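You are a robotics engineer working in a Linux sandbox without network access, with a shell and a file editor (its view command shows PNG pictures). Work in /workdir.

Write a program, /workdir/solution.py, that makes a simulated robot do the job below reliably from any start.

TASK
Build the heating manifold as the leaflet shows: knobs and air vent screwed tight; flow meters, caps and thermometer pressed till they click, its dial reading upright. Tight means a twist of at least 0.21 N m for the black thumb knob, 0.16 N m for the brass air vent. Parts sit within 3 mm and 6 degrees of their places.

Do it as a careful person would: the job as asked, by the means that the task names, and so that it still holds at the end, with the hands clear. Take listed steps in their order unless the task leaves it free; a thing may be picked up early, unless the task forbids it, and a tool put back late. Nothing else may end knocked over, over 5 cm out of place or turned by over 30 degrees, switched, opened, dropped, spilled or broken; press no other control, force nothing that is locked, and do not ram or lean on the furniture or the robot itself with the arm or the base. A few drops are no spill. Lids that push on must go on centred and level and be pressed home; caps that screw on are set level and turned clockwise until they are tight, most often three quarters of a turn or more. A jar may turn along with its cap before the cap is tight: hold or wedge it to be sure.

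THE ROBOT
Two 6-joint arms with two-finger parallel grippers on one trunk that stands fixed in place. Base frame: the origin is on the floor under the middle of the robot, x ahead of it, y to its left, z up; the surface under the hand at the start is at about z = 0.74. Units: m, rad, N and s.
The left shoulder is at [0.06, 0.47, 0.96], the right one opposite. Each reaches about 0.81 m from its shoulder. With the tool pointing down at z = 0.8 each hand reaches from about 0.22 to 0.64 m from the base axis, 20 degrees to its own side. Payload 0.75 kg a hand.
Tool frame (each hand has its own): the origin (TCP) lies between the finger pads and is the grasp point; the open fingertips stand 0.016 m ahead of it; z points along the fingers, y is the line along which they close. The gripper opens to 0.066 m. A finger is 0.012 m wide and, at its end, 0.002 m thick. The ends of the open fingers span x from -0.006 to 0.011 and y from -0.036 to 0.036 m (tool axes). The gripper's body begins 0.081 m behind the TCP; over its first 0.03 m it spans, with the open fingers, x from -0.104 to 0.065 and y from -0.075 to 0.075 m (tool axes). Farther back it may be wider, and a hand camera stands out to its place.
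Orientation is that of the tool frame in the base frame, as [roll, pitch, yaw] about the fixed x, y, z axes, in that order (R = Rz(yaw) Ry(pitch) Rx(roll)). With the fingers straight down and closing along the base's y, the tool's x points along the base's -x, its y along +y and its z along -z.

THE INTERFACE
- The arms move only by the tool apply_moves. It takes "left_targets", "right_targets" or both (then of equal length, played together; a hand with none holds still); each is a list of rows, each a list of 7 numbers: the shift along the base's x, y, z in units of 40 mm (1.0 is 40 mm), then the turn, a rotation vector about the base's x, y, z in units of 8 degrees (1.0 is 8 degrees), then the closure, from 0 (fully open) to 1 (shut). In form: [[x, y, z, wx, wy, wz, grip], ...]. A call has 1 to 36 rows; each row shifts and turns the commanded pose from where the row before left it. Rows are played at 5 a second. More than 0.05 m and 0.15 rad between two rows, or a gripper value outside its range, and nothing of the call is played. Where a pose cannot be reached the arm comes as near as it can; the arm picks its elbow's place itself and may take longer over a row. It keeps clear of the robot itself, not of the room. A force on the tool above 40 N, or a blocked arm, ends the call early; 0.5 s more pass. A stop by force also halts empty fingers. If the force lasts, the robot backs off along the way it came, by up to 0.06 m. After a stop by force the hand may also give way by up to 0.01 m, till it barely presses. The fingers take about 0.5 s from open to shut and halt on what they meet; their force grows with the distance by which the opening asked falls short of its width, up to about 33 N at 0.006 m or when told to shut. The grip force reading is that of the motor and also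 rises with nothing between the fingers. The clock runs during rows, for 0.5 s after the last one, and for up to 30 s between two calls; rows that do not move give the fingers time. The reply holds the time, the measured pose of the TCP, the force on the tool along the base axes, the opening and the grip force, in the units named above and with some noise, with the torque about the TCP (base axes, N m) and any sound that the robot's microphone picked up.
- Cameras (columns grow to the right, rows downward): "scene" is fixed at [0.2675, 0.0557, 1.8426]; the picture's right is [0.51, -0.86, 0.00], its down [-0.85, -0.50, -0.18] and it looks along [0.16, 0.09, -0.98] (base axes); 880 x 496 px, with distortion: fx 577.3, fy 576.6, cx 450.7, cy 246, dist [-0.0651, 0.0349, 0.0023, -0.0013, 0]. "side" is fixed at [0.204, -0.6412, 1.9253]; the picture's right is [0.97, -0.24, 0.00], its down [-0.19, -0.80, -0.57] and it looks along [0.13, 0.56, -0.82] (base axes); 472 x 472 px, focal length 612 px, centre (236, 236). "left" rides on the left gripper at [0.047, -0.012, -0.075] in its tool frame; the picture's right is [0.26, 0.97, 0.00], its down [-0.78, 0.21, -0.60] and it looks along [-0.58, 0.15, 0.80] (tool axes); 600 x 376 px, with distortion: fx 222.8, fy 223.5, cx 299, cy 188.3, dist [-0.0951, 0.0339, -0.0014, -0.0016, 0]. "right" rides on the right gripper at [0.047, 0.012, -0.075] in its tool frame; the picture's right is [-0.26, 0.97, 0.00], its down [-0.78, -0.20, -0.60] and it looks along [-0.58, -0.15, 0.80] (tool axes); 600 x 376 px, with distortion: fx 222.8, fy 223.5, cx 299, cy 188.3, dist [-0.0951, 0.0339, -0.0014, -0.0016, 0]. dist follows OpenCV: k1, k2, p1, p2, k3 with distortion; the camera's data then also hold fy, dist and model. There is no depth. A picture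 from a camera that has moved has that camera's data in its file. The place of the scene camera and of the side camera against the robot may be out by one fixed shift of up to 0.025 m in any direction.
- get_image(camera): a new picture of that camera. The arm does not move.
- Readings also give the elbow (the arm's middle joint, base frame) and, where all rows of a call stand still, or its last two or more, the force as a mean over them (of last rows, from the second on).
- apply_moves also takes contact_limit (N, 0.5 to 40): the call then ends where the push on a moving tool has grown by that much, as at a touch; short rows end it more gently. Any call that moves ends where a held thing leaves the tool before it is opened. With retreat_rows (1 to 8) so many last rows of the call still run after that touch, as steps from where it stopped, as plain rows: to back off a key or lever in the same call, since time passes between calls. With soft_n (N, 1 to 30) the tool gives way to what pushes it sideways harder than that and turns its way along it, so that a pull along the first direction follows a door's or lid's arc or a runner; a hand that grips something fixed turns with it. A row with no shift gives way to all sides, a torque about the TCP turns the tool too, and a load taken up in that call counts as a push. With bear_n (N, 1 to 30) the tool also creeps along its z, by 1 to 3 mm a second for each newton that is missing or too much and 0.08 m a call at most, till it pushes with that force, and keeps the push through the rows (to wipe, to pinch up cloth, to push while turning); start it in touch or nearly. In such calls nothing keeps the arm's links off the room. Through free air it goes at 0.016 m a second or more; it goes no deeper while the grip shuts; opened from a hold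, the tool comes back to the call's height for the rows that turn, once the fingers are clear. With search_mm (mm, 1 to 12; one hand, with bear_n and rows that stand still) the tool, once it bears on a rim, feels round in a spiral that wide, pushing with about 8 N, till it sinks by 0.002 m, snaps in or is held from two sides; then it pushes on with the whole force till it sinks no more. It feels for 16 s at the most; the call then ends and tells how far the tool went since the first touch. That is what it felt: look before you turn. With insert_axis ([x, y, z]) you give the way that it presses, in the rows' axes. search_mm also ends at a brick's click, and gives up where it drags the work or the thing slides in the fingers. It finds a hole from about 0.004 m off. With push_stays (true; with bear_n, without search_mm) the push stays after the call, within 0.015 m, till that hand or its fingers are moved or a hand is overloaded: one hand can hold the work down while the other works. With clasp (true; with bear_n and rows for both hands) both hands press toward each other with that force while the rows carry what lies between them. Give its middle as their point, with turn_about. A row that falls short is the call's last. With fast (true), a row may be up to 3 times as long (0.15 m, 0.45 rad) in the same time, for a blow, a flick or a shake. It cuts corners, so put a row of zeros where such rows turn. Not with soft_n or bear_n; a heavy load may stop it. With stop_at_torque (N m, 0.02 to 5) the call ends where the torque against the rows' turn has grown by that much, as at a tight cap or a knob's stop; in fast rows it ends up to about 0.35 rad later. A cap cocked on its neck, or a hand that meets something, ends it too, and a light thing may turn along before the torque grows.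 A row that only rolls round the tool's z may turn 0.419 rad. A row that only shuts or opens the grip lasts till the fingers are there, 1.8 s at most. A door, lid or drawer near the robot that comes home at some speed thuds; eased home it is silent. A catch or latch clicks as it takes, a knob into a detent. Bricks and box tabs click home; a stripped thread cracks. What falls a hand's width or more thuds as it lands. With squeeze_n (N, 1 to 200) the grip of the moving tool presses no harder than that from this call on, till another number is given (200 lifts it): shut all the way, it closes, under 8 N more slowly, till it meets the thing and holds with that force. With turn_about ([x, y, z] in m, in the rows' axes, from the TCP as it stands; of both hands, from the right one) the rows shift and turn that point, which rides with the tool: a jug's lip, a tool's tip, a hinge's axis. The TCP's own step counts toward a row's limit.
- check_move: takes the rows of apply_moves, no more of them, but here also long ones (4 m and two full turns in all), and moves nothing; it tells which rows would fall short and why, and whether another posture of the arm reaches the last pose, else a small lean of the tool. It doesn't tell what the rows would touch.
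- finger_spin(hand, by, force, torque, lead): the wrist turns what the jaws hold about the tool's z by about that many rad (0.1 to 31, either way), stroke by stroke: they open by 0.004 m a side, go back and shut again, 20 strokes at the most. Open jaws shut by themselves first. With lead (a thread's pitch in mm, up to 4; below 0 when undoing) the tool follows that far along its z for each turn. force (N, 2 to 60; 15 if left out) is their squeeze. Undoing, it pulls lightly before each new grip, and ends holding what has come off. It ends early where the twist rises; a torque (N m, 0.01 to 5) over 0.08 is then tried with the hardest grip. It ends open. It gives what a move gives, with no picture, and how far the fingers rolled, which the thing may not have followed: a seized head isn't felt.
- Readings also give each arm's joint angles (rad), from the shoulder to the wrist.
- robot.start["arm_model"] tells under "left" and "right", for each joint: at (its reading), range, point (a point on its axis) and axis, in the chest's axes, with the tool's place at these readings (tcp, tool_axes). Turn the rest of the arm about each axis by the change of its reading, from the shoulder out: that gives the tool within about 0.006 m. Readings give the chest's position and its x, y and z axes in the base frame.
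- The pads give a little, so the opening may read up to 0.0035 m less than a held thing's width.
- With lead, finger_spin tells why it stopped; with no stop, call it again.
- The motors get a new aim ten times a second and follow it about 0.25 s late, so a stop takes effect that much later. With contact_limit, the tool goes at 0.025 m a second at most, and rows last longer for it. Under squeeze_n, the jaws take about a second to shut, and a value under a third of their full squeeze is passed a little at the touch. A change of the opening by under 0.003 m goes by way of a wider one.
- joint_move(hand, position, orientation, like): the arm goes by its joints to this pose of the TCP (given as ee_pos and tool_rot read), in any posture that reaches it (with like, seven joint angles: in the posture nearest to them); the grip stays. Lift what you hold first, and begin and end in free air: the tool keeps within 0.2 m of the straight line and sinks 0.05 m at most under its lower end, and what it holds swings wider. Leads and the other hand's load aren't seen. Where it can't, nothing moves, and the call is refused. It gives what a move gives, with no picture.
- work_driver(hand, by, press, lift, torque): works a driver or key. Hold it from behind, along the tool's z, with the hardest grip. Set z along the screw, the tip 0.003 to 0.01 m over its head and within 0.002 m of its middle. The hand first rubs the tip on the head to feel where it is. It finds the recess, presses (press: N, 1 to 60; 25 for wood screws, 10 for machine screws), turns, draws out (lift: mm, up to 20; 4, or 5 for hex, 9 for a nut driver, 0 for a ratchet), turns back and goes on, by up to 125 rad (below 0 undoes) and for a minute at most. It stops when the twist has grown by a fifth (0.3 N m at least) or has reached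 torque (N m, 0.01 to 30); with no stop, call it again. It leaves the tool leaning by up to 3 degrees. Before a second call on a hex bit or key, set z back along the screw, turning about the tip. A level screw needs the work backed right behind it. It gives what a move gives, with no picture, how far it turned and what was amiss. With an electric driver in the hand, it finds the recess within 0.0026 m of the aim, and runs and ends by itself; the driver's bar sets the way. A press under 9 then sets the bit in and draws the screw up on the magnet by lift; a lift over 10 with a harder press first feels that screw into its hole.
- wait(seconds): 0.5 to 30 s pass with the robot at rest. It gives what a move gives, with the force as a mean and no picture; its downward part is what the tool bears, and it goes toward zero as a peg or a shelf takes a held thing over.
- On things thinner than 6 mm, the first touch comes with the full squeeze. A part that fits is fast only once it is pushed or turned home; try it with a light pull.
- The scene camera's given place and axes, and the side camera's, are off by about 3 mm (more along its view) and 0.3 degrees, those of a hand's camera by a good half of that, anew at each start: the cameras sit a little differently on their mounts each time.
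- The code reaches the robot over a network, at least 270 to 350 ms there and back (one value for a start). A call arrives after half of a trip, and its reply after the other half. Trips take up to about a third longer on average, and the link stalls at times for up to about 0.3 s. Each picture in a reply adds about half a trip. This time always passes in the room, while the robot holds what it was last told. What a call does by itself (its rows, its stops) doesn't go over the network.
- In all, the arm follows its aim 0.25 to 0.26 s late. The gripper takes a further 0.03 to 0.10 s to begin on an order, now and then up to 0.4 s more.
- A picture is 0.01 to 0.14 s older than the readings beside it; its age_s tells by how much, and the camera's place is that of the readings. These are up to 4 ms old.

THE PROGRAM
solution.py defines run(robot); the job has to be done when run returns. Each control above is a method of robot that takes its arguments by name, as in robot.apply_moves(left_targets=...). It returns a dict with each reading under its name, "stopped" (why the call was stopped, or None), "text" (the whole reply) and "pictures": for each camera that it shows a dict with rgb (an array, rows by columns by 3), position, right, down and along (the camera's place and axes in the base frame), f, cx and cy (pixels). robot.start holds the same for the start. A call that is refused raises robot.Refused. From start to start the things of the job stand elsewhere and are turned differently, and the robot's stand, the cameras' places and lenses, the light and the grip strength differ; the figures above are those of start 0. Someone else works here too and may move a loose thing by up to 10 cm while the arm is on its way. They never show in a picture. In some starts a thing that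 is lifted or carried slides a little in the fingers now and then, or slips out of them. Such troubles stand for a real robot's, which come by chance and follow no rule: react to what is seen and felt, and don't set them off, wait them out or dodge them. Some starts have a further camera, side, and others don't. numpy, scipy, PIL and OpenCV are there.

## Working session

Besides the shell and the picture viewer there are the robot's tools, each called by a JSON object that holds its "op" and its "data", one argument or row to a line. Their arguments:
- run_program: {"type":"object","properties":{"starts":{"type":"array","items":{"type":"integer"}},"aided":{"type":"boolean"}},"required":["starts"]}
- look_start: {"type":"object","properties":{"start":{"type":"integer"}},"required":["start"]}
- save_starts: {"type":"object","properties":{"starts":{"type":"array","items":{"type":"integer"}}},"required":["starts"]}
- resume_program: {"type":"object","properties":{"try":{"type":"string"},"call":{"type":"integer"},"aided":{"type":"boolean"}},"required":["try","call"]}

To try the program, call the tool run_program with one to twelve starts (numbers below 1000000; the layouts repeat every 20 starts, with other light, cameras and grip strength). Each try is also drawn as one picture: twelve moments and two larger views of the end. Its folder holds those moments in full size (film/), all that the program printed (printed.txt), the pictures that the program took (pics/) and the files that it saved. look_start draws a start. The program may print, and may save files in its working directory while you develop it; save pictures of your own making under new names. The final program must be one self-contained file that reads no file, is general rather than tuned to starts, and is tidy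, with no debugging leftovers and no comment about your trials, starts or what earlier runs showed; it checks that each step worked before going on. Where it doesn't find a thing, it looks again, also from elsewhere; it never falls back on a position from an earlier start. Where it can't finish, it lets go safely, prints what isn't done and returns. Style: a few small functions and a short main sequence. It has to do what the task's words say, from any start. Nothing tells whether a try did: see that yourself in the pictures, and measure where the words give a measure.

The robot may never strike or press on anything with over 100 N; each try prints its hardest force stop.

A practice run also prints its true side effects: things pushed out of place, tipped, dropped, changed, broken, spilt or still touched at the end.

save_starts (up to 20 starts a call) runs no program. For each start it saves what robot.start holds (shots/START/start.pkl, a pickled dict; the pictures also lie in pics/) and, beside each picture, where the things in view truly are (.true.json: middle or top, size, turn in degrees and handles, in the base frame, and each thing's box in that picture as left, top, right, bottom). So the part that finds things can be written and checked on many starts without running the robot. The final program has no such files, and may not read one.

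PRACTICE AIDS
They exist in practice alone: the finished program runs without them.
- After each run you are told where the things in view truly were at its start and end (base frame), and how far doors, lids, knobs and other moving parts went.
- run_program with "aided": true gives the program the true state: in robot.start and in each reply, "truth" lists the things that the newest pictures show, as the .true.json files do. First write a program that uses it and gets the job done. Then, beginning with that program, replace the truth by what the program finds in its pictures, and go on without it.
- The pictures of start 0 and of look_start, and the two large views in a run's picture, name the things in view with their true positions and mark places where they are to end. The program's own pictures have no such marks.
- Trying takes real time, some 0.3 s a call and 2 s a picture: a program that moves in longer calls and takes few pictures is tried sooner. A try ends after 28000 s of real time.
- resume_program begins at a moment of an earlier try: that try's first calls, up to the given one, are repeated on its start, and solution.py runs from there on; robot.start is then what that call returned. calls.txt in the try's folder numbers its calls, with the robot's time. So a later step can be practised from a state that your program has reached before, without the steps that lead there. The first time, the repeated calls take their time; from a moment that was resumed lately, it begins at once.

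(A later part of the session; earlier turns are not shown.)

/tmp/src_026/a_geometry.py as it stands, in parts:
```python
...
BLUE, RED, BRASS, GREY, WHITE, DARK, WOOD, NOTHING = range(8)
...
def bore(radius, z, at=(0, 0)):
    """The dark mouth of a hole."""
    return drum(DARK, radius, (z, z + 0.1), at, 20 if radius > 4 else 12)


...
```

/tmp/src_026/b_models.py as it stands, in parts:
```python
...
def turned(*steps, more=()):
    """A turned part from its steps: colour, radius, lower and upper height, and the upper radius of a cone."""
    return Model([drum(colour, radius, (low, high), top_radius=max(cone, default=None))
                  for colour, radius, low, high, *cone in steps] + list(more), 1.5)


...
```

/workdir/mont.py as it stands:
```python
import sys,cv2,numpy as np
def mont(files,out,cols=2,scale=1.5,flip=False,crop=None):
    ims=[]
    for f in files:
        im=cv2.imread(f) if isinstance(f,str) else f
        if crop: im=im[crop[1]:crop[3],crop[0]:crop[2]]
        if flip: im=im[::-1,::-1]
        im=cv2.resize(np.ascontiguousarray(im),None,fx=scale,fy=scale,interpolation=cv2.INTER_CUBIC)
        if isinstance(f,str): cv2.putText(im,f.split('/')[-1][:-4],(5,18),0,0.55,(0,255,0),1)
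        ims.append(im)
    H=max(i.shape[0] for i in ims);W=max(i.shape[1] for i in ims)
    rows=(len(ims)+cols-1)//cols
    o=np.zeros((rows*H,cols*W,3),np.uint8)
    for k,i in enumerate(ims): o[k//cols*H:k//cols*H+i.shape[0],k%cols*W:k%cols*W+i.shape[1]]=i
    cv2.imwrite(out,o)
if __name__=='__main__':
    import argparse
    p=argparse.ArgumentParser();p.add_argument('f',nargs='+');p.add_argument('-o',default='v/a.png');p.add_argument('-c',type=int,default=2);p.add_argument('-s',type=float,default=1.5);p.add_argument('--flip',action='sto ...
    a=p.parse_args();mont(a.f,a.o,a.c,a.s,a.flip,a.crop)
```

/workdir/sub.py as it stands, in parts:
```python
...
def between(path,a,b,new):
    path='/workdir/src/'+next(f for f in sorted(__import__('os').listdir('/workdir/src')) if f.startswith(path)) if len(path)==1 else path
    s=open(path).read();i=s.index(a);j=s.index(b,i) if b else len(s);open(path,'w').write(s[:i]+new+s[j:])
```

```bash
cd /workdir && cat src/g_skills.py src/h_main.py
```

```text
# ---------------------------------------------------------------- the bench and the way over it

# Where each hand looks from to see the whole bench: x, y (mm), heading, tilt. The first two show the plate.
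TOURS = {
    "right": [(380, -50, 50, 15), (440, -90, 85, 15), (570, -150, 0, 20), (450, -350, 90, 20), (410, -250, 120, -10),
              (250, -250, 90, -10), (210, -100, 0, -10)],
    "left": [(380, 220, -40, 15), (470, 230, -90, 20), (530, 100, -30, 20), (530, 350, 30, -10), (490, 400, 60, -10),
             (530, 400, 30, 5), (290, 350, -30, -10), (250, 350, 0, 5), (210, 250, 0, 5)],
}
TOUR_HEIGHT, PLATFORM_EDGE, PLATFORM_HEIGHT = 910, 0.18, 0.094
OPEN_AIR = Ground(np.full(GRID.shape[:2], 0.125, np.float32))


def within_reach(arm, tool):
    while arm.joints_for(tool)[2] < 0.5:
        tool = nudged(tool, np.r_[0.005 * unit(arm.shoulder - apply(tool, (0, 0, -WRIST_TO_TOOL))), 0, 0, 0])
    return tool


def travel(arm, goal, ground, load=()):
    """Rises, swings over at the lowest height that clears everything, and comes down on the goal."""
    start, routes = arm.tool, []
    points = np.vstack([hand_points(20, round(arm.opening)), hand_points(20, round(arm.gap)), *load])
    for rise in np.arange(0.025, 0.2, 0.02):
        up, over = (within_reach(arm, raised(tool, max(goal[2, 3] + rise - tool[2, 3], 0))) for tool in (start, goal))
        middle = swing(arm.joints_for(up), arm.joints_for(over))
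        sagged = pose((0, 0, -0.02)) @ arm.tool_at(middle)
        routes.append((min(ground.crowding(sagged, points).max(), 9), up, middle, over))
    _, up, middle, over = min(routes[::-1 if routes[-1][0] == 9 else 1], key=lambda route: route[0])
    arm.follow(np.r_[arm.joints_for(straight(start, up)), middle[:1], middle, middle[-1:], arm.joints_for(straight(over, goal))])
    if np.linalg.norm(arm.tool[:3, 3] - goal[:3, 3]) > 0.06:
        raise Trouble(f"the {arm.name} hand fell short")


def park(arm):
    """Takes the arm out of the other's way and out of the scene camera's sight."""
    goal = grasp((10, -arm.side * 230, 1000), arm.side * 101, 0)
    if np.linalg.norm(arm.tool[:3, 3] - goal[:3, 3]) > 0.08:
        travel(arm, goal, OPEN_AIR)


class Bench:
    """What stands where, in the frame of the scene camera."""

    def __init__(self, robot):
        self.robot, self.arms = robot, [Arm(robot, name) for name in TOURS]
        self.plate, self.fixed, self.loose, self.camera_lift = None, [], [], 0.0

    def thing(self, kind):
        return next((thing for thing in self.fixed if thing.kind == kind), None)

    def goal(self, step):
        base = self.thing(step.base)
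        place = base.place if base else self.goal(next(other for other in STEPS if other.kind == step.base))
        return place @ pose(np.array(step.seat) * MM)

    def count_in(self, thing, step, offset=(0,) * 6):
        """Takes the part as mounted."""
        thing.place, thing.base = nudged(self.goal(step), offset), self.thing(step.base)
        self.loose.remove(thing)
        self.fixed.append(thing)

    def ground(self, without=(), covered_by=None):
        """The heights of all things but these; what a part will cover once it is in place does not count."""
        heights = np.max([self.scenery] + [thing.heights for thing in self.fixed + self.loose if thing not in without], axis=0)
        if covered_by:
            heights = np.where(covered_by.heights > 0, np.minimum(heights, covered_by.place[2, 3] - BENCH), heights)
        return Ground(np.float32(heights))

    def assembly(self, base):
        """One model of the base and all that is mounted on it."""
        parts = [thing for thing in self.fixed if thing is base or thing.base is base]
        return Model([(colour, *(apply(inverse(base.place) @ thing.place, ring * MM) / MM for ring in rings))
                      for thing in parts for colour, *rings in thing.model.solids], 3)

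    def in_view(self, view, base=None, *but):
        """The view, aware of the mounted things that may hide something."""
        view.occluders += [(thing.model, thing.place) for thing in self.fixed
                           if thing.base and thing.base is not base and thing not in (base, *but)]
        return view

    def overview(self):
        """A picture from above with both arms out of the way. The first one also places the plate."""
        for arm in self.arms:
            park(arm)
        picture = self.robot.get_image(camera="scene")["pictures"]["scene"]
        if not self.plate:
            view, model = View(picture, camera_of(picture)), MODELS["plate"]
            guesses = itertools.islice(proposals([view], "plate", *RESTS["plate"][0], False), 6)
            fit = max((Fit(view, model, guess.place @ turn, spread(5, 12, 0.3, 2)) for guess in guesses for turn in turns((0, 180))),
                      key=lambda fit: fit.score - 0.1 * (fit.place[0, 0] < 0), default=None)
            if not fit or fit.score < 0.35:
                raise Trouble("no base plate in sight")
            self.camera_lift = BENCH - fit.place[2, 3]
            self.plate = Thing("plate", pose((*fit.place[:2, 3], BENCH), (0, 0, yaw_of(fit.place))))
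            self.fixed.append(self.plate)
            self.foreign, self.scenery = surroundings(View(picture, raised(view.camera, self.camera_lift)), self.plate)
        return View(picture, raised(camera_of(picture), self.camera_lift))

    def tour(self, arm):
        """Pictures of the whole bench from one hand; those that show the plate calibrate the arm."""
        shots, model, place = [], self.assembly(self.plate), self.plate.place
        arm.gap = FULL_OPENING
        for x, y, heading, tilt in TOURS[arm.name]:
            travel(arm, grasp((x, y, TOUR_HEIGHT), heading, tilt), OPEN_AIR)
            picture = arm.look().picture
            arm.find_fingers(picture)
            shots.append((picture, arm.joints))
            fit = Fit(self.in_view(arm.view(*shots[-1]), self.plate), model, place, arm.vagueness(arm.joints, place[:3, 3]))
            if fit.score > 0.4 and fit.share > 0.25:
                arm.learn(arm.joints, place, fit)
        park(arm)
        return [arm.view(*shot) for shot in shots]

    def survey(self, index):
        """Finds the parts of this step and of the later ones."""
        views = [self.overview()] + [view for arm in self.arms for view in self.tour(arm)]
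        platform = GRID[:, 0, 0] < PLATFORM_EDGE + np.mean([arm.errors[12] for arm in self.arms])
        self.scenery[platform], self.foreign[platform] = PLATFORM_HEIGHT, True
        wanted = [step.kind for step in STEPS[index:]] + ["rack"] * (not self.thing("rack"))
        found = find([self.in_view(view) for view in views], wanted, self.fixed, self.foreign, self.loose)
        self.fixed += [thing for thing in found if thing.kind == "rack"]
        self.loose = [thing for thing in found if thing.kind != "rack"]


# ---------------------------------------------------------------- looking closely

def sight(bench, arm, thing, place, across):
    """Where the hand's camera sees a loose part that should be near this place."""
    view = bench.in_view(arm.look())
    doubt = Thing(thing.kind, place).doubt(across / 2) + spread(across, across / 2, 0.3, 0.3 * (thing.kind not in ROUND))
    shifts = (0, 0.042, -0.042) if thing.kind in BARS else (0,)
    fits = [Fit(view, thing.model, place @ pose((0, shift, 0)), doubt) for shift in shifts]
    if fits[0].score < max(0.3, *(fit.score - 0.02 for fit in fits)):
        raise Trouble(f"the {thing.kind} is not where it was")
    return fits[0].place


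def check_hold(arm):
    """Learns from a picture how the part sits in the hand; returns the view."""
    view, thing, tool = arm.look(), arm.move.thing, arm.tool
    carry = lever(tool[:3, :3] @ (arm.held[:3, 3] - PAD)) @ np.kron(np.eye(2), tool[:3, :3])
    doubt = carry @ np.diag(np.square([2 * MM, 0.7 * MM, 2 * MM, 2 * DEG, 4 * DEG, 2 * DEG])) @ carry.T
    near, far = (Fit(view, thing.model, tool @ arm.held, doubt * scale) for scale in (1, 9))
    fit = far if far.score > near.score + 0.08 else near
    if fit.score < 0.25:
        raise Trouble(f"the {thing.kind} does not sit well in the hand")
    arm.held = inverse(tool) @ fit.place @ (dial_turn(view, fit.place) if thing.kind == "thermometer" else np.eye(4))
    view.occluders.append((thing.model, fit.place))
    return view


def site_in(view, bench, arm, step):
    """Where this view shows the place of the step's part, or None if it does not show it well."""
    base = bench.thing(step.base)
    doubt = arm.vagueness(arm.joints, base.place[:3, 3]) + spread(1.2, 1.8, 0.3, 0.2)
    fit = Fit(bench.in_view(view, base), bench.assembly(base), base.place, doubt)
    miss = difference(fit.place, base.place)
    if fit.score > 0.3 and miss @ np.linalg.solve(doubt, miss) < 25:
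        return fit.place @ pose(np.array(step.seat) * MM)


def check_seat(bench, arm, thing, step):
    """Makes sure that the part sits in its place, if need be from farther off, and counts it as mounted."""
    goal, (across, lean, yaw) = bench.goal(step), (0.7, 2, 0) if thing.kind in ROUND else (2, 1, 1.5)
    for _ in range(3):
        view = arm.look()
        view.occluders.append((thing.model, goal))
        seen = site_in(view, bench, arm, step)
        seen = goal if seen is None else seen
        fit = Fit(bench.in_view(arm.view(view.picture, arm.joints)), thing.model, raised(seen, 2 * MM), spread(across, 4, lean, yaw))
        miss = difference(fit.place, seen)
        if fit.score > 0.3 and miss[2] < 3.5 * MM and np.hypot(*miss[:2]) < 4 * MM and np.linalg.norm(miss[3:]) < 7 * DEG:
            return bench.count_in(thing, step, miss * ON_THE_LEVEL * (thing.kind not in ROUND))
        arm.slide(within_reach(arm, raised(arm.tool, 0.02)), still=2)
    raise Trouble(f"the {thing.kind} does not sit in its place")


# ---------------------------------------------------------------- handling

GIVE = np.array([4, 4.5, 4, 4, 4, 4]) * 1e-3


def roomy_gap(ground, tool, width):
    """How wide the fingers may open at this pose."""
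    wide = min(width + 24, FULL_OPENING)
    return wide if ground.crowding(tool[None], hand_points(width, wide))[0] < 1 else width + GAP


def approach(bench, arm, thing, grip, gap):
    """Brings the open fingers round the part; returns the part's pose as this hand sees it."""
    for other in bench.arms:
        if other is not arm:
            park(other)
    arm.gap = gap
    travel(arm, raised(thing.place @ grip, 0.055), bench.ground())
    place = sight(bench, arm, thing, thing.place, 4)
    for height in (0.038, 0.012):
        arm.creep(raised(place @ grip, height), PAD)
    place = sight(bench, arm, thing, place, 1.5)
    arm.settle(place @ grip, PAD, across=0.9)
    return place


def shut(arm, kind, width):
    arm.set_fingers(0, squeeze_n=12 if kind == "bridge" else 200)
    if abs(arm.opening - width) > 4.5:
        raise Trouble(f"the fingers missed the {kind}")


def pick(bench, move):
    """Lifts the part."""
    arm, thing = move.arm, move.thing
    place = approach(bench, arm, thing, move.grip, roomy_gap(bench.ground([thing]), thing.place @ move.grip, move.width))
    shut(arm, thing.kind, move.width)
    arm.move, arm.held, arm.payload = move, inverse(arm.tool) @ place, BAR_WEIGHT * (thing.kind in BARS)
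    arm.slide(within_reach(arm, raised(arm.tool, 0.05)), 0.012, still=2)
    if not arm.holds:
        raise Trouble(f"the {thing.kind} slipped")
    check_hold(arm)


def let_go(arm, gap):
    """Opens the fingers and draws them up and away."""
    arm.set_fingers(gap, squeeze_n=200)
    arm.move, arm.payload = None, 0.0
    arm.slide(within_reach(arm, raised(arm.tool, 0.045)), 0.012)


def carry(bench, arm, place):
    """Takes the part over the place; a heavy one a little short of it, because the arm mends a miss best outwards."""
    thing, short = arm.move.thing, 1.7 * MM * arm.payload * unit(arm.shoulder - place[:3, 3]) * (1, 1, 0)
    travel(arm, pose(short) @ place @ inverse(arm.held), bench.ground([thing]), [apply(arm.held, thing.model.points[::5])])


def lower(arm, place, height):
    """Lowers the part to so many millimetres above the place; tells how high above it the part then is."""
    arm.creep(raised(place, height * MM) @ inverse(arm.held), arm.held[:3, 3], 0.005, still=2)
    return difference(arm.tool @ arm.held, place)[2] / MM


def touch_down(arm, place, heights):
    """Lowers the part through these heights above the place till something bears it."""
    for height in heights:
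        lag = lower(arm, place, height) - height
        if lag > -0.8 * heights.step:
            arm.slide(raised(arm.tool, lag * MM))
            return


def set_down(bench, arm, place):
    """Stands the part on the bench."""
    thing, width = arm.move.thing, arm.move.width
    carry(bench, arm, raised(place, 0.035))
    with contextlib.suppress(Trouble):
        check_hold(arm)
    arm.settle(raised(place, 0.012) @ inverse(arm.held), arm.held[:3, 3], across=2)
    touch_down(arm, place, range(4, -16, -3))
    thing.place = nudged(place, difference(arm.tool @ arm.held, place) * ON_THE_LEVEL)
    let_go(arm, roomy_gap(bench.ground([thing]), arm.tool, width))
    thing.place = nudged(thing.place, difference(sight(bench, arm, thing, thing.place, 2.5), thing.place) * ON_THE_LEVEL)


def put_down_here(arm):
    """Lowers the part onto whatever lies below it."""
    thing = arm.move.thing
    thing.place = arm.tool @ arm.held
    touch_down(arm, thing.place, range(-6, -200, -6))
    thing.place = arm.tool @ arm.held


def offer(bench, arm, step, turn):
    """Brings the part just over its mate, by pictures that show both; returns its place as this hand sees it."""
    place = bench.goal(step) @ turn
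    for height in (22, 13):
        lower(arm, place, step.mouth + height)
        seen = site_in(check_hold(arm), bench, arm, step)
        place = place if seen is None else seen @ turn
    return place


def insert(bench, arm, step, turn):
    """Lowers the part onto its mate; where it does not go in, looks again and tries a little to the side."""
    carry(bench, arm, raised(bench.goal(step) @ turn, (step.mouth + 40) * MM))
    for shift in [(0, 0), (0, 0), (0, 2), (0, -2), (2, 0), (-2, 0)]:
        place = nudged(offer(bench, arm, step, turn), np.r_[shift, 0, 0, 0, 0] * MM)
        arm.settle(raised(place, (step.mouth + 7) * MM) @ inverse(arm.held), arm.held[:3, 3])
        lower(arm, place, step.mouth + 2)
        if lower(arm, place, step.mouth - 7) < step.mouth - 2.5:
            lower(arm, place, step.rest)
            return
        arm.slide(within_reach(arm, raised(arm.tool, 0.05)), 0.012)
    raise Trouble(f"the {step.kind} does not go in")


def press(arm):
    """Presses down harder and harder; tells whether it clicked. Each joint is led by what it gives, so the hand keeps its line."""
    rest, axes, points = arm.chain(arm.joints)
    lead, start, last = -GIVE * np.cross(axes, rest[:3, 3] - points)[:, 2], arm.joints, rest
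    with contextlib.suppress(Trouble):
        for force in (8, 14, 20, 26):
            if not arm.clicked:
                aim = arm.chain(start + lead * force)[0]
                arm.play_rows([difference(aim, last) / 3] * 3 + [np.zeros(6)] * 2)
                last = aim
        arm.play_rows([difference(rest, last) / 3] * 3)
    return arm.clicked


def swivel(arm, angle, rise=0.0, **options):
    """Turns the hand about the upright through its pads; tells whether the torque stopped it."""
    pads, shares = pose(apply(arm.tool, PAD)), eased(int(abs(angle) / 8) + 1)
    tools = [pads @ pose((0, 0, rise * share), (0, 0, angle * share * DEG)) @ inverse(pads) @ arm.tool for share in shares]
    return arm.follow(arm.joints_for(tools), **options)


def screw(bench, thing):
    """Turns the part clockwise, stroke by stroke, till two strokes running meet the torque; returns the arm."""
    (point, width, *_), stops = HOLDS[thing.kind][0], 0
    arm, tilt, heading, stroke = best_stroke(bench, thing)
    thing.place, grip = pose(thing.place[:3, 3]), grasp(point, heading, tilt)
    place = approach(bench, arm, thing, grip, width + 14)
    for _ in range(3600 // stroke + 3):
        shut(arm, thing.kind, width)
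        stopped = swivel(arm, -stroke, still=2, stop_at_torque=TORQUES[thing.kind])
        turn = (30 - yaw_of(arm.tool @ inverse(grip)) / DEG) % 360 - 30
        stops = stops + 1 if stopped and (not stops or turn < 25) else 0
        if stops == 2:
            swivel(arm, -10, still=2)
            let_go(arm, width + 14)
            return arm
        arm.set_fingers(width + 14)
        swivel(arm, turn, (place @ grip)[2, 3] + 3 * MM - arm.tool[2, 3])
        fit = Fit(bench.in_view(arm.look()), thing.model, place, spread(1.5, 1, 0.3, 0))
        if fit.score < 0.3:
            raise Trouble(f"the {thing.kind} is off its thread")
        place = pose(fit.place[:3, 3])
        arm.settle(place @ grip, PAD, across=1.5, upward=3.5, tries=3)
    raise Trouble(f"the {thing.kind} does not get tight")


# ---------------------------------------------------------------- the job

MOVES_PER_TRY, TRIES_PER_STEP = 8, 8


def mount(bench, arm, step, turn):
    """Puts the held part in its place and, if it is one that clicks, presses it home."""
    thing, width, arm.clicked = arm.move.thing, arm.move.width, False
    insert(bench, arm, step, turn)
    arm.move, thing.place = None, raised(bench.goal(step), max(step.rest, 0) * MM) @ turn
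    if thing.kind in CLICKING and press(arm):
        bench.count_in(thing, step)
    let_go(arm, roomy_gap(bench.ground([thing], thing), arm.tool, width))
    if thing.kind in CLICKING and not thing.base:
        raise Trouble(f"the {thing.kind} did not click")


def bring(bench, index):
    """Moves parts till the step's own is in its place; returns that part and the arm that brought it."""
    for _ in range(MOVES_PER_TRY):
        move = next_move(bench, index)
        pick(bench, move)
        place, turn = move.router.drop_off(move.arm, move.direct)
        if place is move.router.goal:
            mount(bench, move.arm, STEPS[index], turn)
            return move.thing, move.arm
        set_down(bench, move.arm, place @ turn)
    raise Trouble("the parts keep getting in the way")


def do_step(bench, index):
    step = STEPS[index]
    if step.kind in TORQUES:
        begun = [thing for thing in bench.loose if thing.kind == step.kind and thing.upright
                 and np.linalg.norm(difference(thing.place, bench.goal(step))[:3] * (2, 2, 1)) < 9 * MM]
        thing = begun[0] if begun else bring(bench, index)[0]
        arm = screw(bench, thing)
    else:
        thing, arm = bring(bench, index)
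    if step.kind not in CLICKING:
        check_seat(bench, arm, thing, step)


def free_hands(bench):
    """Stands on the bench what a hand still holds, and takes both hands clear."""
    for arm in bench.arms:
        for _ in range(2):
            with contextlib.suppress(Trouble, bench.robot.Refused):
                if arm.holds:
                    place, turn = arm.move.router.drop_off(arm, direct=False)
                    set_down(bench, arm, place @ turn)
        with contextlib.suppress(Trouble, bench.robot.Refused):
            if arm.holds:
                put_down_here(arm)
        for _ in range(2):
            with contextlib.suppress(Trouble, bench.robot.Refused):
                if not arm.gap:
                    let_go(arm, min(arm.opening + GAP, FULL_OPENING))
                park(arm)


def see_through(bench, index):
    """Does a step and tells whether it worked. After trouble it looks over the whole bench again and tries anew."""
    for attempt in range(TRIES_PER_STEP):
        try:
            if attempt or not index:
                bench.survey(index)
            do_step(bench, index)
        except (Trouble, bench.robot.Refused) as trouble:
            print(f"Step {index + 1}, {STEPS[index].kind}: {trouble}")
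            for arm in bench.arms:
                arm.mishaps.append(arm.tool)
            free_hands(bench)
        if sum(bool(thing.base) for thing in bench.fixed) > index:
            return True
    return False


def run(robot):
    bench = Bench(robot)
    for index in range(len(STEPS)):
        if not see_through(bench, index):
            print("Not done:", ", ".join(step.kind for step in STEPS[index:]))
            return
    free_hands(bench)
    print("The manifold is built.")
```

```bash
cd /workdir && cat devwrap.py ll tr.py lg.py sub.py mk.sh
```

```text
# ======================= development wrapper (not part of the final program)
import pickle,time,traceback,ctypes,resource,os
cv2.setNumThreads(1)
    for _f in ('openblas_set_num_threads','openblas_set_num_threads64_','scipy_openblas_set_num_threads64_','scipy_openblas_set_num_threads'):
        if hasattr(ctypes.CDLL(_l),_f): getattr(ctypes.CDLL(_l),_f)(1)
_txt=open('log.txt','w');EVENTS=[];_depth=[0];QUIET=[0]
class Spy:
    def __init__(s,robot):
        s._r=robot;s.start=robot.start;s.Refused=robot.Refused;s.n=0;s.clock=0;s.calls=[];s.truths=[]
        for c,p in s.start['pictures'].items(): p['no']=(0,c)
    def __getattr__(s,name):
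        f=getattr(s._r,name)
        def call(**kw):
            try: r=f(**kw)
            except s.Refused as e: say('REFUSED',name,e);raise
            s.n+=1;s.clock=r.get('clock',s.clock)
            for c,p in r.get('pictures',{}).items(): p['no']=(s.n,c)
            s.calls.append((s.n,name,kw,{k:v for k,v in r.items() if k not in('pictures',)}))
            if name!='get_image':
                extra=[l[:150] for l in r['text'].split('\n') if not l.startswith(('stopped','left_','right_','clock','chest','left joints','right joints')) and 'so far' not in l]
                if extra or r['stopped']: say('  !!',name,r['stopped'],'|',' | '.join(extra))
            return r
        return call
SPY=[None]
def say(*a):
    s=SPY[0];_txt.write('%4d %5.0f '%((s.n,s.clock) if s else (0,0))+'  '*_depth[0]+' '.join(map(str,a))+'\n');_txt.flush()
def mm(T):
    z=T[:3,2];return '(%.1f %.1f %.1f|%.1f %.1f y%.1f)'%(*(T[:3,3]*1000),np.degrees(np.arcsin(z[0])),np.degrees(np.arcsin(z[1])),yaw_of(T)/DEG)
def st(d): return '[%.1f %.1f %.1f|%.1f %.1f %.1f]'%(*(d[:3]*1000),*(d[3:]/DEG))
def show(x):
    if isinstance(x,np.ndarray) and x.shape==(4,4): return mm(x)
    if isinstance(x,Thing): return x.kind+mm(x.place)
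    if isinstance(x,Arm): return x.name[0].upper()
    if isinstance(x,Move): return 'Move(%.1f %s %s tilt%.0f w%s %s)'%(x.cost,show(x.thing),show(x.arm),np.degrees(np.arccos(np.clip(-(x.thing.place@x.grip)[2,2],-1,1))) if x.grip is not None else 0,x.width,'own' if x.direct else 'aside')
    if isinstance(x,Step): return '%s@%s'%(x.kind,x.seat)
    if isinstance(x,float): return '%.4g'%x
    if isinstance(x,(int,str,bool,np.bool_,np.integer)) or x is None: return str(x)
    if isinstance(x,tuple) and len(x)<6: return ','.join(show(y) for y in x)
    return ''
def state(arm):
    r=SPY[0].calls[-1][3] if SPY[0].calls else {}
    for c in SPY[0].calls[::-1]:
        if arm.name+'_ft_force' in c[3]: r=c[3];break
    return 'w%.1f F%s'%(arm.opening,np.round(r.get(arm.name+'_mean force',r.get(arm.name+'_ft_force',0)),0).astype(int))
def traced(f,name,head=True,after=None):
    def g(*a,**k):
        line=name+' '+' '.join(filter(None,map(show,a)))
        if head: say(line)
        _depth[0]+=1;t=time.process_time()
        try: r=f(*a,**k)
        except Trouble as e:
            _depth[0]-=1
            if not hasattr(e,'said'): e.said=1;say('TROUBLE in',name,':',e)
            raise
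        except BaseException: _depth[0]-=1;raise
        _depth[0]-=1;t=time.process_time()-t
        tail=(show(r) if r is not None else '')+(' '+after(*a) if after else '')+(' cpu%.0f'%t if t>3 else '')
        if not head: say(line,'->',tail)
        elif tail: say('  ->',tail)
        return r
    return g
_Fit=Fit
class Fit(_Fit):
    def __init__(s,view,model,guess,prior):
        super().__init__(view,model,guess,prior)
        if QUIET[0]: return
        kind=next((k for k,m in MODELS.items() if m is model),None)
        if kind is None and len(model.solids)==10: return
        if kind is None: ASSEMBLIES.setdefault(len(model.solids),model.solids)
        EVENTS.append(dict(n=SPY[0].n,no=view.picture.get('no'),camera=view.camera,kind=kind or len(model.solids),guess=guess,prior=prior,place=s.place,score=s.score,share=s.share,
                           occ=[(next((k for k,m in MODELS.items() if m is mo),None) or ('f',round(2000*np.abs(mo.corners[:,1]).min())),pl) for mo,pl in view.occluders]))
        say('fit#%d'%(len(EVENTS)-1),kind or 'assembly','%.2f/%.2f'%(s.score,s.share),st(difference(s.place,guess)))
ASSEMBLIES={};SURVEYS=[]
_find=find
def find(views,wanted,known,foreign,hints=()):
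    QUIET[0]=1;t=time.process_time();before=[(h.kind,h.place.copy()) for h in hints]
    try: found=_find(views,wanted,known,foreign,hints)
    finally: QUIET[0]=0
    SURVEYS.append(dict(n=SPY[0].n,views=[(v.picture['no'],v.camera,[(next((k for k,m in MODELS.items() if m is mo),'f'),pl) for mo,pl in v.occluders]) for v in views],wanted=wanted,
                        known=[(k.kind,k.place,k.base and k.base.kind) for k in known],foreign=foreign,hints=before,found=[(f.kind,f.place,f.score) for f in found],scenery=BENCHES[0].scenery,errors=[a.errors for a in BENCHES[0].arms]))
    say('found %d of %d, cpu %.0f'%(len(found),len(wanted),time.process_time()-t))
    for f in found:
        if not any(k==f.kind and np.linalg.norm(p[:3,3]-f.place[:3,3])<0.005 for k,p in before): say('   ',show(f),'%.2f'%f.score)
    return found
BENCHES=[]
_binit=Bench.__init__
def _init(s,robot): BENCHES.append(s);_binit(s,robot)
Bench.__init__=_init
for _n in 'do_step pick set_down mount insert offer screw check_seat free_hands approach'.split(): globals()[_n]=traced(globals()[_n],_n)
next_move=traced(next_move,'next_move',False);best_stroke=(lambda f:lambda *a:(lambda r:(say('stroke',show(tuple(r))),r)[1])(f(*a)))(best_stroke)
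travel=traced(travel,'travel',False,lambda arm,goal,*a:st(difference(goal,arm.tool)))
lower=traced(lower,'lower',False,lambda arm,place,h:st(difference(arm.tool@arm.held,place))+state(arm))
shut=traced(shut,'shut',False,lambda arm,*a:state(arm));let_go=traced(let_go,'let_go',False);press=traced(press,'press',False,lambda arm:state(arm)+' clicked %s'%arm.clicked)
swivel=traced(swivel,'swivel',False,lambda arm,*a:mm(arm.tool)+state(arm))
Arm.settle=traced(Arm.settle,'settle',False,lambda arm,goal,point,*a:st(arm.miss(goal,point)))
Bench.survey=traced(Bench.survey,'survey');Router.drop_off=traced(Router.drop_off,'drop_off',False)
_run=run
def run(robot):
    SPY[0]=robot=Spy(robot);t=time.time()
    try: MAIN(robot)
    except Exception: traceback.print_exc(file=_txt);print(traceback.format_exc()[-600:])
    finally:
        _txt.flush();print('calls',robot.n,'clock %.0f'%robot.clock,'real %.0f cpu %.0f rss %.0f'%(time.time()-t,time.process_time(),resource.getrusage(0).ru_maxrss/1024))
        pickle.dump(dict(events=EVENTS,assemblies=ASSEMBLIES,surveys=SURVEYS,calls=robot.calls,start={k:v for k,v in robot.start.items() if k!='pictures'}),open('log.pkl','wb'))
MAIN=_run
TRIES_PER_STEP=5
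#!/bin/sh
# ll RUN START from-call to-call [width]
awk -v a=$3 -v b=$4 '$1+0>=a && $1+0<=b' /workdir/runs/$1_start$2/log.txt | sed -E 's/^ *([0-9]+) +[0-9]+ +/\1 /; s/ +/ /g; s/-0\.0/0/g; s/\.0([] |)])/\1/g; s/\(0 0 0\|0 0 y0\)//; s/\|0 0 y/ y/g; s/; the commanded pose is now the measured one//; s/\(the readings are from after the stop\)//' | cut -c1-${5:-140}
# python3 tr.py 026_165 name [from to]: how the true places of things of that name change
import pickle,sys,glob,numpy as np
f=glob.glob('runs/'+sys.argv[1].replace('_','*start'))[0];L=pickle.load(open(f+'/log.pkl','rb'));a,b=(map(int,sys.argv[3:5]) if len(sys.argv)>3 else (0,1e9));seen=[]
for n,name,kw,r in L['calls']:
    now=[(t['centre'],t.get('yaw'),t.get('tilt')) for t in r.get('truth',[]) if sys.argv[2] in t['name']]
    for c,y,t in now:
        if not any(np.linalg.norm(np.subtract(c,s[0]))<0.0009 and abs((t or 0)-(s[2] or 0))<2 and abs((y or 0)-(s[1] or 0))<3 for s in seen):
            if a<=n<=b: print(n,'%.0f %.0f %.0f'%tuple(np.array(c)*1000),'y%s t%s'%(y,t),end=' | ')
            seen.append((c,y,t))
print()
# python3 lg.py RUN fit-numbers...  -> v/a.png
import os;os.environ['OPENBLAS_NUM_THREADS']='1'
exec(open('/workdir/replay.py').read())
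from mont import mont
import sys
class Log:
    def __init__(s,folder):
        s.folder=glob.glob('/workdir/runs/'+folder.replace('_','*start'))[0] if not folder.startswith('runs') else folder;s.__dict__.update(pickle.load(open(s.folder+'/log.pkl','rb')))
        s.files=dict(zip([c[0] for c in s.calls if c[1]=='get_image'],pic_files(s.folder)))
    def pic(s,no): return read_pic(s.files[no[0]] if no[0] else f'{s.folder}/pics/000_{no[1]}.png')
    def model(s,k): return MODELS[k] if isinstance(k,str) else Model(s.assemblies[k],3)
    def view(s,e):
        occ=[]
        for k,p in e['occ']:
            if isinstance(k,str): occ.append((MODELS[k],p))
            else: occ.append((finger_model(k[1],True),p))
        return View(s.pic(e['no']),e['camera'],occ)
    def render(s,i,crop=True,guess=False):
        e=s.events[i];v=s.view(e);m=s.model(e['kind']);o=Outline(v,m,e['place'],900);px=np.clip(v.project(apply(e['place'],m.corners)),0,v.size)
        c=(px.min(0)+px.max(0))/2;h=max(50,.6*np.ptp(px[:,0]),.96*np.ptp(px[:,1]))
        if not crop or h>220: c,h=v.size/2,v.size[0]/2
        W,H=600,376;sc=W/2/h;M=np.array([[sc,0,W/2-sc*c[0]],[0,sc,H/2-sc*c[1]]]);im=cv2.warpAffine((255*(v.picture['rgb']/255.)**.75).astype(np.uint8),M,(W,H),flags=cv2.INTER_CUBIC)
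        for oo,col in [(o,(0,255,0))]+[(Outline(v,m,e['guess'],500),(255,0,255))]*guess:
            for p in (oo.pixels*sc+M[:,2]).round().astype(int):
                if 0<=min(p) and p[0]<W and p[1]<H: im[p[1],p[0]:p[0]+2]=col
        cv2.putText(im,'#%d n%d %s %.2f'%(i,e['n'],e['kind'],e['score']),(3,14),0,.5,(0,255,255),1);return im[...,::-1].copy()
    def truth(s,n,name):
        for c in s.calls:
            if c[0]==n: return [(t['centre'],t.get('yaw'),t.get('tilt')) for t in c[3].get('truth',[]) if name in t['name']]
if __name__=='__main__':
    ims=[]
    for a in sys.argv[1:]:
        if '_' in a: L=Log(a)
        elif a[0]=='n': ims.append(cv2.resize((255*(L.pic((int(a[1:]),))['rgb']/255.)**.75).astype(np.uint8)[...,::-1],(600,376)))
        else: ims.append(L.render(int(a.strip('fg')),'f' not in a,'g' in a))
    mont(ims,'/workdir/v/a.png',2 if len(ims)<5 else 3,1 if len(ims)<5 else .7)
def sub(path, old, new, count=1):
    path='/workdir/src/'+next(f for f in sorted(__import__('os').listdir('/workdir/src')) if f.startswith(path)) if len(path)==1 else path
    s=open(path).read(); assert s.count(old)>=1, (path, old); open(path,'w').write(s.replace(old,new,count))
def between(path,a,b,new):
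    path='/workdir/src/'+next(f for f in sorted(__import__('os').listdir('/workdir/src')) if f.startswith(path)) if len(path)==1 else path
    s=open(path).read();i=s.index(a);j=s.index(b,i) if b else len(s);open(path,'w').write(s[:i]+new+s[j:])
#!/bin/sh
# mk.sh final | dev | exp
cd /workdir
case "$1" in
 final) cat src/[a-h]_*.py > solution.py;;
 dev) cat src/[a-h]_*.py devwrap.py > solution.py;;
 exp) cat src/[a-h]_*.py devwrap.py exp.py > solution.py;;
esac
python3 -c "import ast;ast.parse(open('solution.py').read())"
```

```bash
cd /workdir && cat > /tmp/a.py <<'E'
from sub import *
between('b','    "knob": turned(','    "thermometer": turned','''    "knob": turned((DARK, 8, 0, 5.3), (DARK, 14.5, 5.3, 18.1), more=[bore(3, 18.1)]),
    "vent": turned((BRASS, 5.2, 0, 12), (BRASS, 9.6, 12, 18.5), (BRASS, 14.2, 18.5, 56), (DARK, 3.6, 56, 64.5)),
    "flow meter": turned((BRASS, 5.7, 0, 12), (BRASS, 10.1, 12, 18), (RED, 9.6, 18, 28.3), (WHITE, 7.75, 28.3, 56.2),
                         (WHITE, 7.75, 56.2, 58.5, 5.6)),
    "insert": turned((BRASS, 5.6, 0, 10), (BRASS, 8.75, 10, 23.6), (GREY, 1.7, 23.6, 27.5)),
    "cap": turned((BLUE, 14.3, 0, 32.2), (BLUE, 14.3, 32.2, 35.2, 12.2)),
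''')
E
python3 - < /tmp/a.py; tail -14 src/b_models.py; cat he.py; for s in 160 161 165 167 168 170 171 173 178; do echo == $s; grep -a TROUBLE runs/026_start$s/log.txt | cut -c1-110 | sed -E 's/ +/ /g'; done
```

```text
    "plate": PLATE,
    "rack": Model([block(WOOD, (-148, 148), (-52.5, 52.5), (0, RACK_TOP))] + [bore(6, RACK_TOP, at) for at in RACK_HOLES]),
    "supply bar": bar_model(RED),
    "return bar": bar_model(BLUE),
    "bridge": Model([block(GREY, (-58, 58), (-10, 10), (7, 15)), block(GREY, (53, 58), (-10, 10), (0, 7)),
                     block(GREY, (-58, -53), (-10, 10), (0, 7)), bore(3.6, 15)]),
    "knob": turned((DARK, 8, 0, 5.3), (DARK, 14.5, 5.3, 18.1), more=[bore(3, 18.1)]),
    "vent": turned((BRASS, 5.2, 0, 12), (BRASS, 9.6, 12, 18.5), (BRASS, 14.2, 18.5, 56), (DARK, 3.6, 56, 64.5)),
    "flow meter": turned((BRASS, 5.7, 0, 12), (BRASS, 10.1, 12, 18), (RED, 9.6, 18, 28.3), (WHITE, 7.75, 28.3, 56.2),
                         (WHITE, 7.75, 56.2, 58.5, 5.6)),
    "insert": turned((BRASS, 5.6, 0, 10), (BRASS, 8.75, 10, 23.6), (GREY, 1.7, 23.6, 27.5)),
    "cap": turned((BLUE, 14.3, 0, 32.2), (BLUE, 14.3, 32.2, 35.2, 12.2)),
    "thermometer": turned((BRASS, 5.6, 0, 21), (GREY, 17.5, 21, 33.5), (WHITE, 17, 33.5, 33.6)),
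}
# errors of (held part - seat) in the offer pictures, against the truth
import os;os.environ['OPENBLAS_NUM_THREADS']='1'
exec(open('core.py').read())
import re,sys
np.set_printoptions(precision=1,suppress=True,linewidth=200)
NAMES={'insert':'insert','flow meter':'flow meter','cap':'cap','knob':'knob','bridge':'bridge'}
def cases(folder):
    L=pickle.load(open(folder+'/log.pkl','rb'));truth={c[0]:c[3].get('truth',[]) for c in L['calls']};ev=L['events'];step=None;lines=open(folder+'/log.txt').read().split('\n');fits=[]
    for l in lines:
        m=re.search(r'do_step (\d+)',l)
        if m: step=STEPS[int(m[1])]
        if ' offer ' in l: fits=[];k=0
        if ' pick ' in l: allf=[]
        m=re.search(r'fit#(\d+) (\D+) [01]\.',l)
        if m and step and step.kind in NAMES:
            i=int(m[1])
            if m[2]==step.kind: allf.append(i)
            if m[2]=='assembly' and i>1 and ev[i-1]['kind']==ev[i-2]['kind']==step.kind and ev[i-2]['n']==ev[i]['n']:
                near,far,a=ev[i-2],ev[i-1],ev[i];j=i-1 if far['score']>near['score']+.08 else i-2;T=truth[a['n']];site=a['place']@pose(np.array(step.seat)*MM)
                bars=[t for t in T if ('supply' if step.base!='return bar' else 'return') in t['name']];things=[t for t in T if step.kind in t['name'] and t['centre'][2]>.81]
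                if not bars or not things: continue
                c=np.array(bars[0]['centre']);seat=np.r_[c[0]+.0073,c[1],.764]+np.array(step.seat)*MM
                if step.base=='plate': seat+=(-.037,0,-.024)
                mid=MODELS[step.kind].middle;t=min(things,key=lambda t:np.hypot(*(np.array(t['centre'])-seat)[:2])-t['centre'][2])
                if np.hypot(*(np.array(t['centre'])-seat)[:2])>.015 or t['centre'][2]-seat[2]-mid[2]<.012: continue
                yield dict(kind=step.kind,i=j,a=i,first=allf,true=np.array(t['centre'])-seat,tilt=t['tilt'],site=site,L=L,folder=folder,e=ev[j],step=step)
def err(c,place): return ((apply(place,MODELS[c['kind']].middle)-c['site'][:3,3])@c['site'][:3,:3]*0+(apply(place,MODELS[c['kind']].middle)-c['site'][:3,3])-c['true'])*1000
if __name__=='__main__':
    for f in sorted(glob.glob('runs/%s_*'%sys.argv[1])):
        C=list(cases(f));out=[]
        for k in NAMES:
            E=[]
            for c in C:
                if c['kind']==k:
                    e=err(c,c['e']['place']);s=unit(c['e']['place'][:3,3]-c['e']['camera'][:3,3]);h=unit(s*(1,1,0));E.append((e@h,e@np.cross((0,0,1),h),e[2]))
            if E: out.append('%s n%d %s±%s'%(k[:4],len(E),np.mean(E,0),np.std(E,0)))
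        print(f[-3:],' '.join(out).replace('  ',' '))
== 160
 844 1886 TROUBLE in travel : stopped in row 10 (left hand): the held thing left the tool; the commande
 990 2185 TROUBLE in pick : the insert slipped
1194 2593 TROUBLE in do_step : the parts keep getting in the way
1417 3012 TROUBLE in do_step : the parts keep getting in the way
1610 3410 TROUBLE in do_step : the parts keep getting in the way
1798 3788 TROUBLE in do_step : the parts keep getting in the way
== 161
 82 204 TROUBLE in travel : stopped in row 3 (left hand): the force on the tool passed its limit at 4
 82 204 TROUBLE in drop_off : nowhere to put the supply bar
 82 204 TROUBLE in drop_off : nowhere to put the supply bar
 179 422 TROUBLE in check_seat : the supply bar does not sit in its place
 224 553 TROUBLE in shut : the fingers missed the supply bar
 269 684 TROUBLE in shut : the fingers missed the supply bar
1108 2611 TROUBLE in check_seat : the insert does not sit in its place
1427 3233 TROUBLE in set_down : the thermometer is not where it was
1636 3663 TROUBLE in do_step : the parts keep getting in the way
1837 4093 TROUBLE in do_step : the parts keep getting in the way
2061 4560 TROUBLE in do_step : the parts keep getting in the way
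2268 5003 TROUBLE in do_step : the parts keep getting in the way
== 165
 150 319 TROUBLE in check_seat : the bridge does not sit in its place
1040 2266 TROUBLE in mount : the cap did not click
== 167
 76 188 TROUBLE in shut : the fingers missed the return bar
 171 418 TROUBLE in travel : stopped in row 1 (left hand): the held thing left the tool; the commanded
== 168
 714 1637 TROUBLE in mount : the flow meter did not click
 904 2003 TROUBLE in next_move : no flow meter in sight
 940 2106 TROUBLE in next_move : no flow meter in sight
 975 2215 TROUBLE in next_move : no flow meter in sight
1010 2322 TROUBLE in next_move : no flow meter in sight
1045 2430 TROUBLE in next_move : no flow meter in sight
== 170
 144 316 TROUBLE in check_seat : the return bar does not sit in its place
1006 2251 TROUBLE in insert : the flow meter does not go in
== 171
 105 244 TROUBLE in approach : the return bar is not where it was
 477 1110 TROUBLE in screw : the knob is off its thread
 793 1910 TROUBLE in screw : the knob does not get tight
 840 2061 TROUBLE in screw : the knob is off its thread
 841 2063 TROUBLE in travel : stopped in row 3 (right hand): the force on the tool passed its limit at 40 N
 877 2168 TROUBLE in next_move : no knob in sight
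 912 2280 TROUBLE in next_move : no knob in sight
== 173
 39 140 TROUBLE in approach : the thermometer is not where it was
 87 296 TROUBLE in shut : the fingers missed the thermometer
 131 436 TROUBLE in approach : the thermometer is not where it was
 307 770 TROUBLE in set_down : the flow meter is not where it was
 448 1098 TROUBLE in travel : stopped in row 6 (left hand): the force on the tool passed its limit at 4
 448 1098 TROUBLE in drop_off : nowhere to put the supply bar
 448 1098 TROUBLE in drop_off : nowhere to put the supply bar
== 178
 255 524 TROUBLE in do_step : the parts keep getting in the way
 471 907 TROUBLE in do_step : the parts keep getting in the way
 544 1071 TROUBLE in shut : the fingers missed the supply bar
 783 1485 TROUBLE in do_step : the parts keep getting in the way
 854 1657 TROUBLE in pick : stopped in row 7 (right hand): the held thing left the tool; the commanded pose
```

```bash
cd /workdir && ./ll 026 160 975 1200 150 | grep -av -e 'fit#' -e 'travel' -e lower -e settle | head -70; python3 tr.py 026_160 insert 900 1250
```

```text
978 let_go L 42 -> 
978 check_seat L insert(488.1 155.9 798 y10.1) insert@(0, 42, 31)
979 do_step 14
979 next_move 14 -> Move(0.5 insert(518.1 279.7 740.1|-0.1 0 y0) L tilt10 w18 own)
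979 pick Move(0.5 insert(518.1 279.7 740.1|-0.1 0 y0) L tilt10 w18 own)
979 approach L insert(518.1 279.7 740.1|-0.1 0 y0) (0 -2.1 33.5|0 -10 y90) 42
988 -> (515.4 280.4 741.3|1.5 0.3 y0)
989 shut L insert 18 -> w17.6 F[-4 1 2]
990 TROUBLE in pick : the insert slipped
990 free_hands 
992 let_go L 10 -> 
994 survey 14
1029 found 6 of 6, cpu 6
1029 insert(525.2 77 758.7|-3.2 -83.6 y-105.3) 0.57
1029 -> cpu9
1029 do_step 14
1029 next_move 14 -> Move(2.6 cap(407.7 -159.6 740.1|0.1 0.1 y0) R tilt0 w28 aside) cpu5
1029 pick Move(2.6 cap(407.7 -159.6 740.1|0.1 0.1 y0) R tilt0 w28 aside)
1029 approach R cap(407.7 -159.6 740.1|0.1 0.1 y0) (2.7 2.2 36 y-140) 52
1035 -> (404.6 -159.9 742.7|-0.3 0.1 y0)
1036 shut R cap 28 -> w27.6 F[1 1 4]
1038 drop_off R False -> (326 -14 740 y0),(0 0 0 y20)
1038 set_down R (326 -14 740 y20)
1047 let_go R 52 -> 
1048 next_move 14 -> Move(2.3 cap(327.6 -13.3 740 y19.7) L tilt10 w28 aside) cpu5
1048 pick Move(2.3 cap(327.6 -13.3 740 y19.7) L tilt10 w28 aside)
1048 approach L cap(327.6 -13.3 740 y19.7) (0.4 -2 36.5|1.7 -9.8 y100) 52
1056 -> (329.5 -15.2 741.5|-0.3 0.1 y19.7)
1057 shut L cap 28 -> w27.4 F[0 0 3]
1059 drop_off L False -> (364 116 740 y0),(0 0 0 y20)
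1059 set_down L (364 116 740 y20)
1068 let_go L 52 -> 
1069 next_move 14 -> Move(2.3 cap(365.6 116.1 740 y20.1) L tilt0 w28 aside) cpu7
1069 pick Move(2.3 cap(365.6 116.1 740 y20.1) L tilt0 w28 aside)
1069 approach L cap(365.6 116.1 740 y20.1) (1.2 -3.3 36 y110) 52
1077 -> (365.8 115.8 741.8|-0.3 0.4 y20.1)
1078 shut L cap 28 -> w27.8 F[-2 2 2]
1080 drop_off L False -> (348 80 740 y0),(0 0 0 y10)
1080 set_down L (348 80 740 y10)
1089 let_go L 52 -> 
1090 next_move 14 -> Move(2.2 cap(349.2 78.1 740 y10.1) L tilt0 w28 aside) cpu7
1090 pick Move(2.2 cap(349.2 78.1 740 y10.1) L tilt0 w28 aside)
1090 approach L cap(349.2 78.1 740 y10.1) (1.2 -3.3 36 y110) 52
1096 -> (349.1 78.3 741.8|-0.1 0.3 y10.1)
1097 shut L cap 28 -> w27.5 F[ 1 -1 6]
1099 drop_off L False -> (364 116 740 y0),(0 0 0 y20)
1099 set_down L (364 116 740 y20)
1115 let_go L 52 -> 
1116 next_move 14 -> Move(2.4 cap(365.4 115.2 740 y20.2) L tilt0 w28 aside) cpu5
1116 pick Move(2.4 cap(365.4 115.2 740 y20.2) L tilt0 w28 aside)
1116 approach L cap(365.4 115.2 740 y20.2) (1.2 -3.3 36 y110) 52
1122 -> (365.5 115.5 741.7|-0.3 0.3 y20.2)
1123 shut L cap 28 -> w27.2 F[-2 2 4]
1125 drop_off L False -> (382 78 740 y0),(0 0 0 y20)
1125 set_down L (382 78 740 y20)
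1134 let_go L 52 -> 
1135 next_move 14 -> Move(2.2 cap(382.9 76.4 740 y20) L tilt0 w28 aside) cpu4
1135 pick Move(2.2 cap(382.9 76.4 740 y20) L tilt0 w28 aside)
1135 approach L cap(382.9 76.4 740 y20) (1.2 -3.3 36 y110) 52
1141 -> (382.5 76.6 742|-0.3 0.2 y20)
1142 shut L cap 28 -> w27.3 F[-1 2 4]
1144 drop_off L False -> (364 116 740 y0),(0 0 0 y20)
1144 set_down L (364 116 740 y20)
1153 let_go L 52 -> 
1154 next_move 14 -> Move(2.4 cap(365.4 114.4 740 y19.9) L tilt0 w28 aside) cpu4
1154 pick Move(2.4 cap(365.4 114.4 740 y19.9) L tilt0 w28 aside)
1154 approach L cap(365.4 114.4 740 y19.9) (1.2 -3.3 36 y110) 52
1161 -> (365.6 114.4 741.7|-0.3 0.2 y19.9)
1162 shut L cap 28 -> w26.9 F[-3 3 4]
1164 drop_off L False -> (382 78 740 y0),(0 0 0 y20)
914 428 56 755 y-10.0 t0 | 915 428 56 803 y-10.0 t0 | 916 428 55 803 y-10.0 t0 | 917 489 56 867 y-20.0 t3 | 918 488 57 845 y-20.0 t2 | 920 487 59 838 y-20.0 t2 | 921 487 59 837 y-20.0 t2 | 922 485 57 835 y-20.0 t4 | 923 487 59 832 y-20.0 t4 | 925 486 61 826 y-20.0 t4 | 926 488 58 820 y-20.0 t5 | 927 488 58 817 y-19.0 t6 | 928 489 57 809 y-24.0 t0 | 937 467 517 754 y-95.0 t0 | 938 466 516 803 y-95.0 t0 | 940 492 104 861 y-145.0 t2 | 941 488 101 846 y-146.0 t2 | 943 487 102 841 y-146.0 t4 | 945 483 104 829 y-146.0 t1 | 946 486 100 870 y-146.0 t0 | 947 485 102 850 y-146.0 t1 | 948 486 102 835 y-146.0 t1 | 949 486 102 828 y-146.0 t1 | 950 487 101 822 y-146.0 t1 | 951 487 100 822 y-147.0 t4 | 952 521 50 762 y45.0 t74 | 953 525 49 762 y12.0 t74 | 961 367 491 755 y-83.0 t0 | 962 364 491 803 y-83.0 t0 | 964 493 147 857 y-73.0 t1 | 965 488 142 845 y-73.0 t1 | 966 487 142 845 y-73.0 t1 | 967 487 143 842 y-74.0 t4 | 969 487 144 831 y-73.0 t4 | 970 486 143 829 y-73.0 t4 | 971 485 142 868 y-74.0 t4 | 972 488 141 848 y-74.0 t5 | 973 487 142 833 y-74.0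 t5 | 974 485 143 826 y-74.0 t4 | 975 488 142 820 y-74.0 t5 | 976 488 142 818 y-74.0 t5 | 977 489 141 809 y-74.0 t0 | 989 518 265 755 y-8.0 t0 | 990 538 268 751 y-102.0 t180 | 
```

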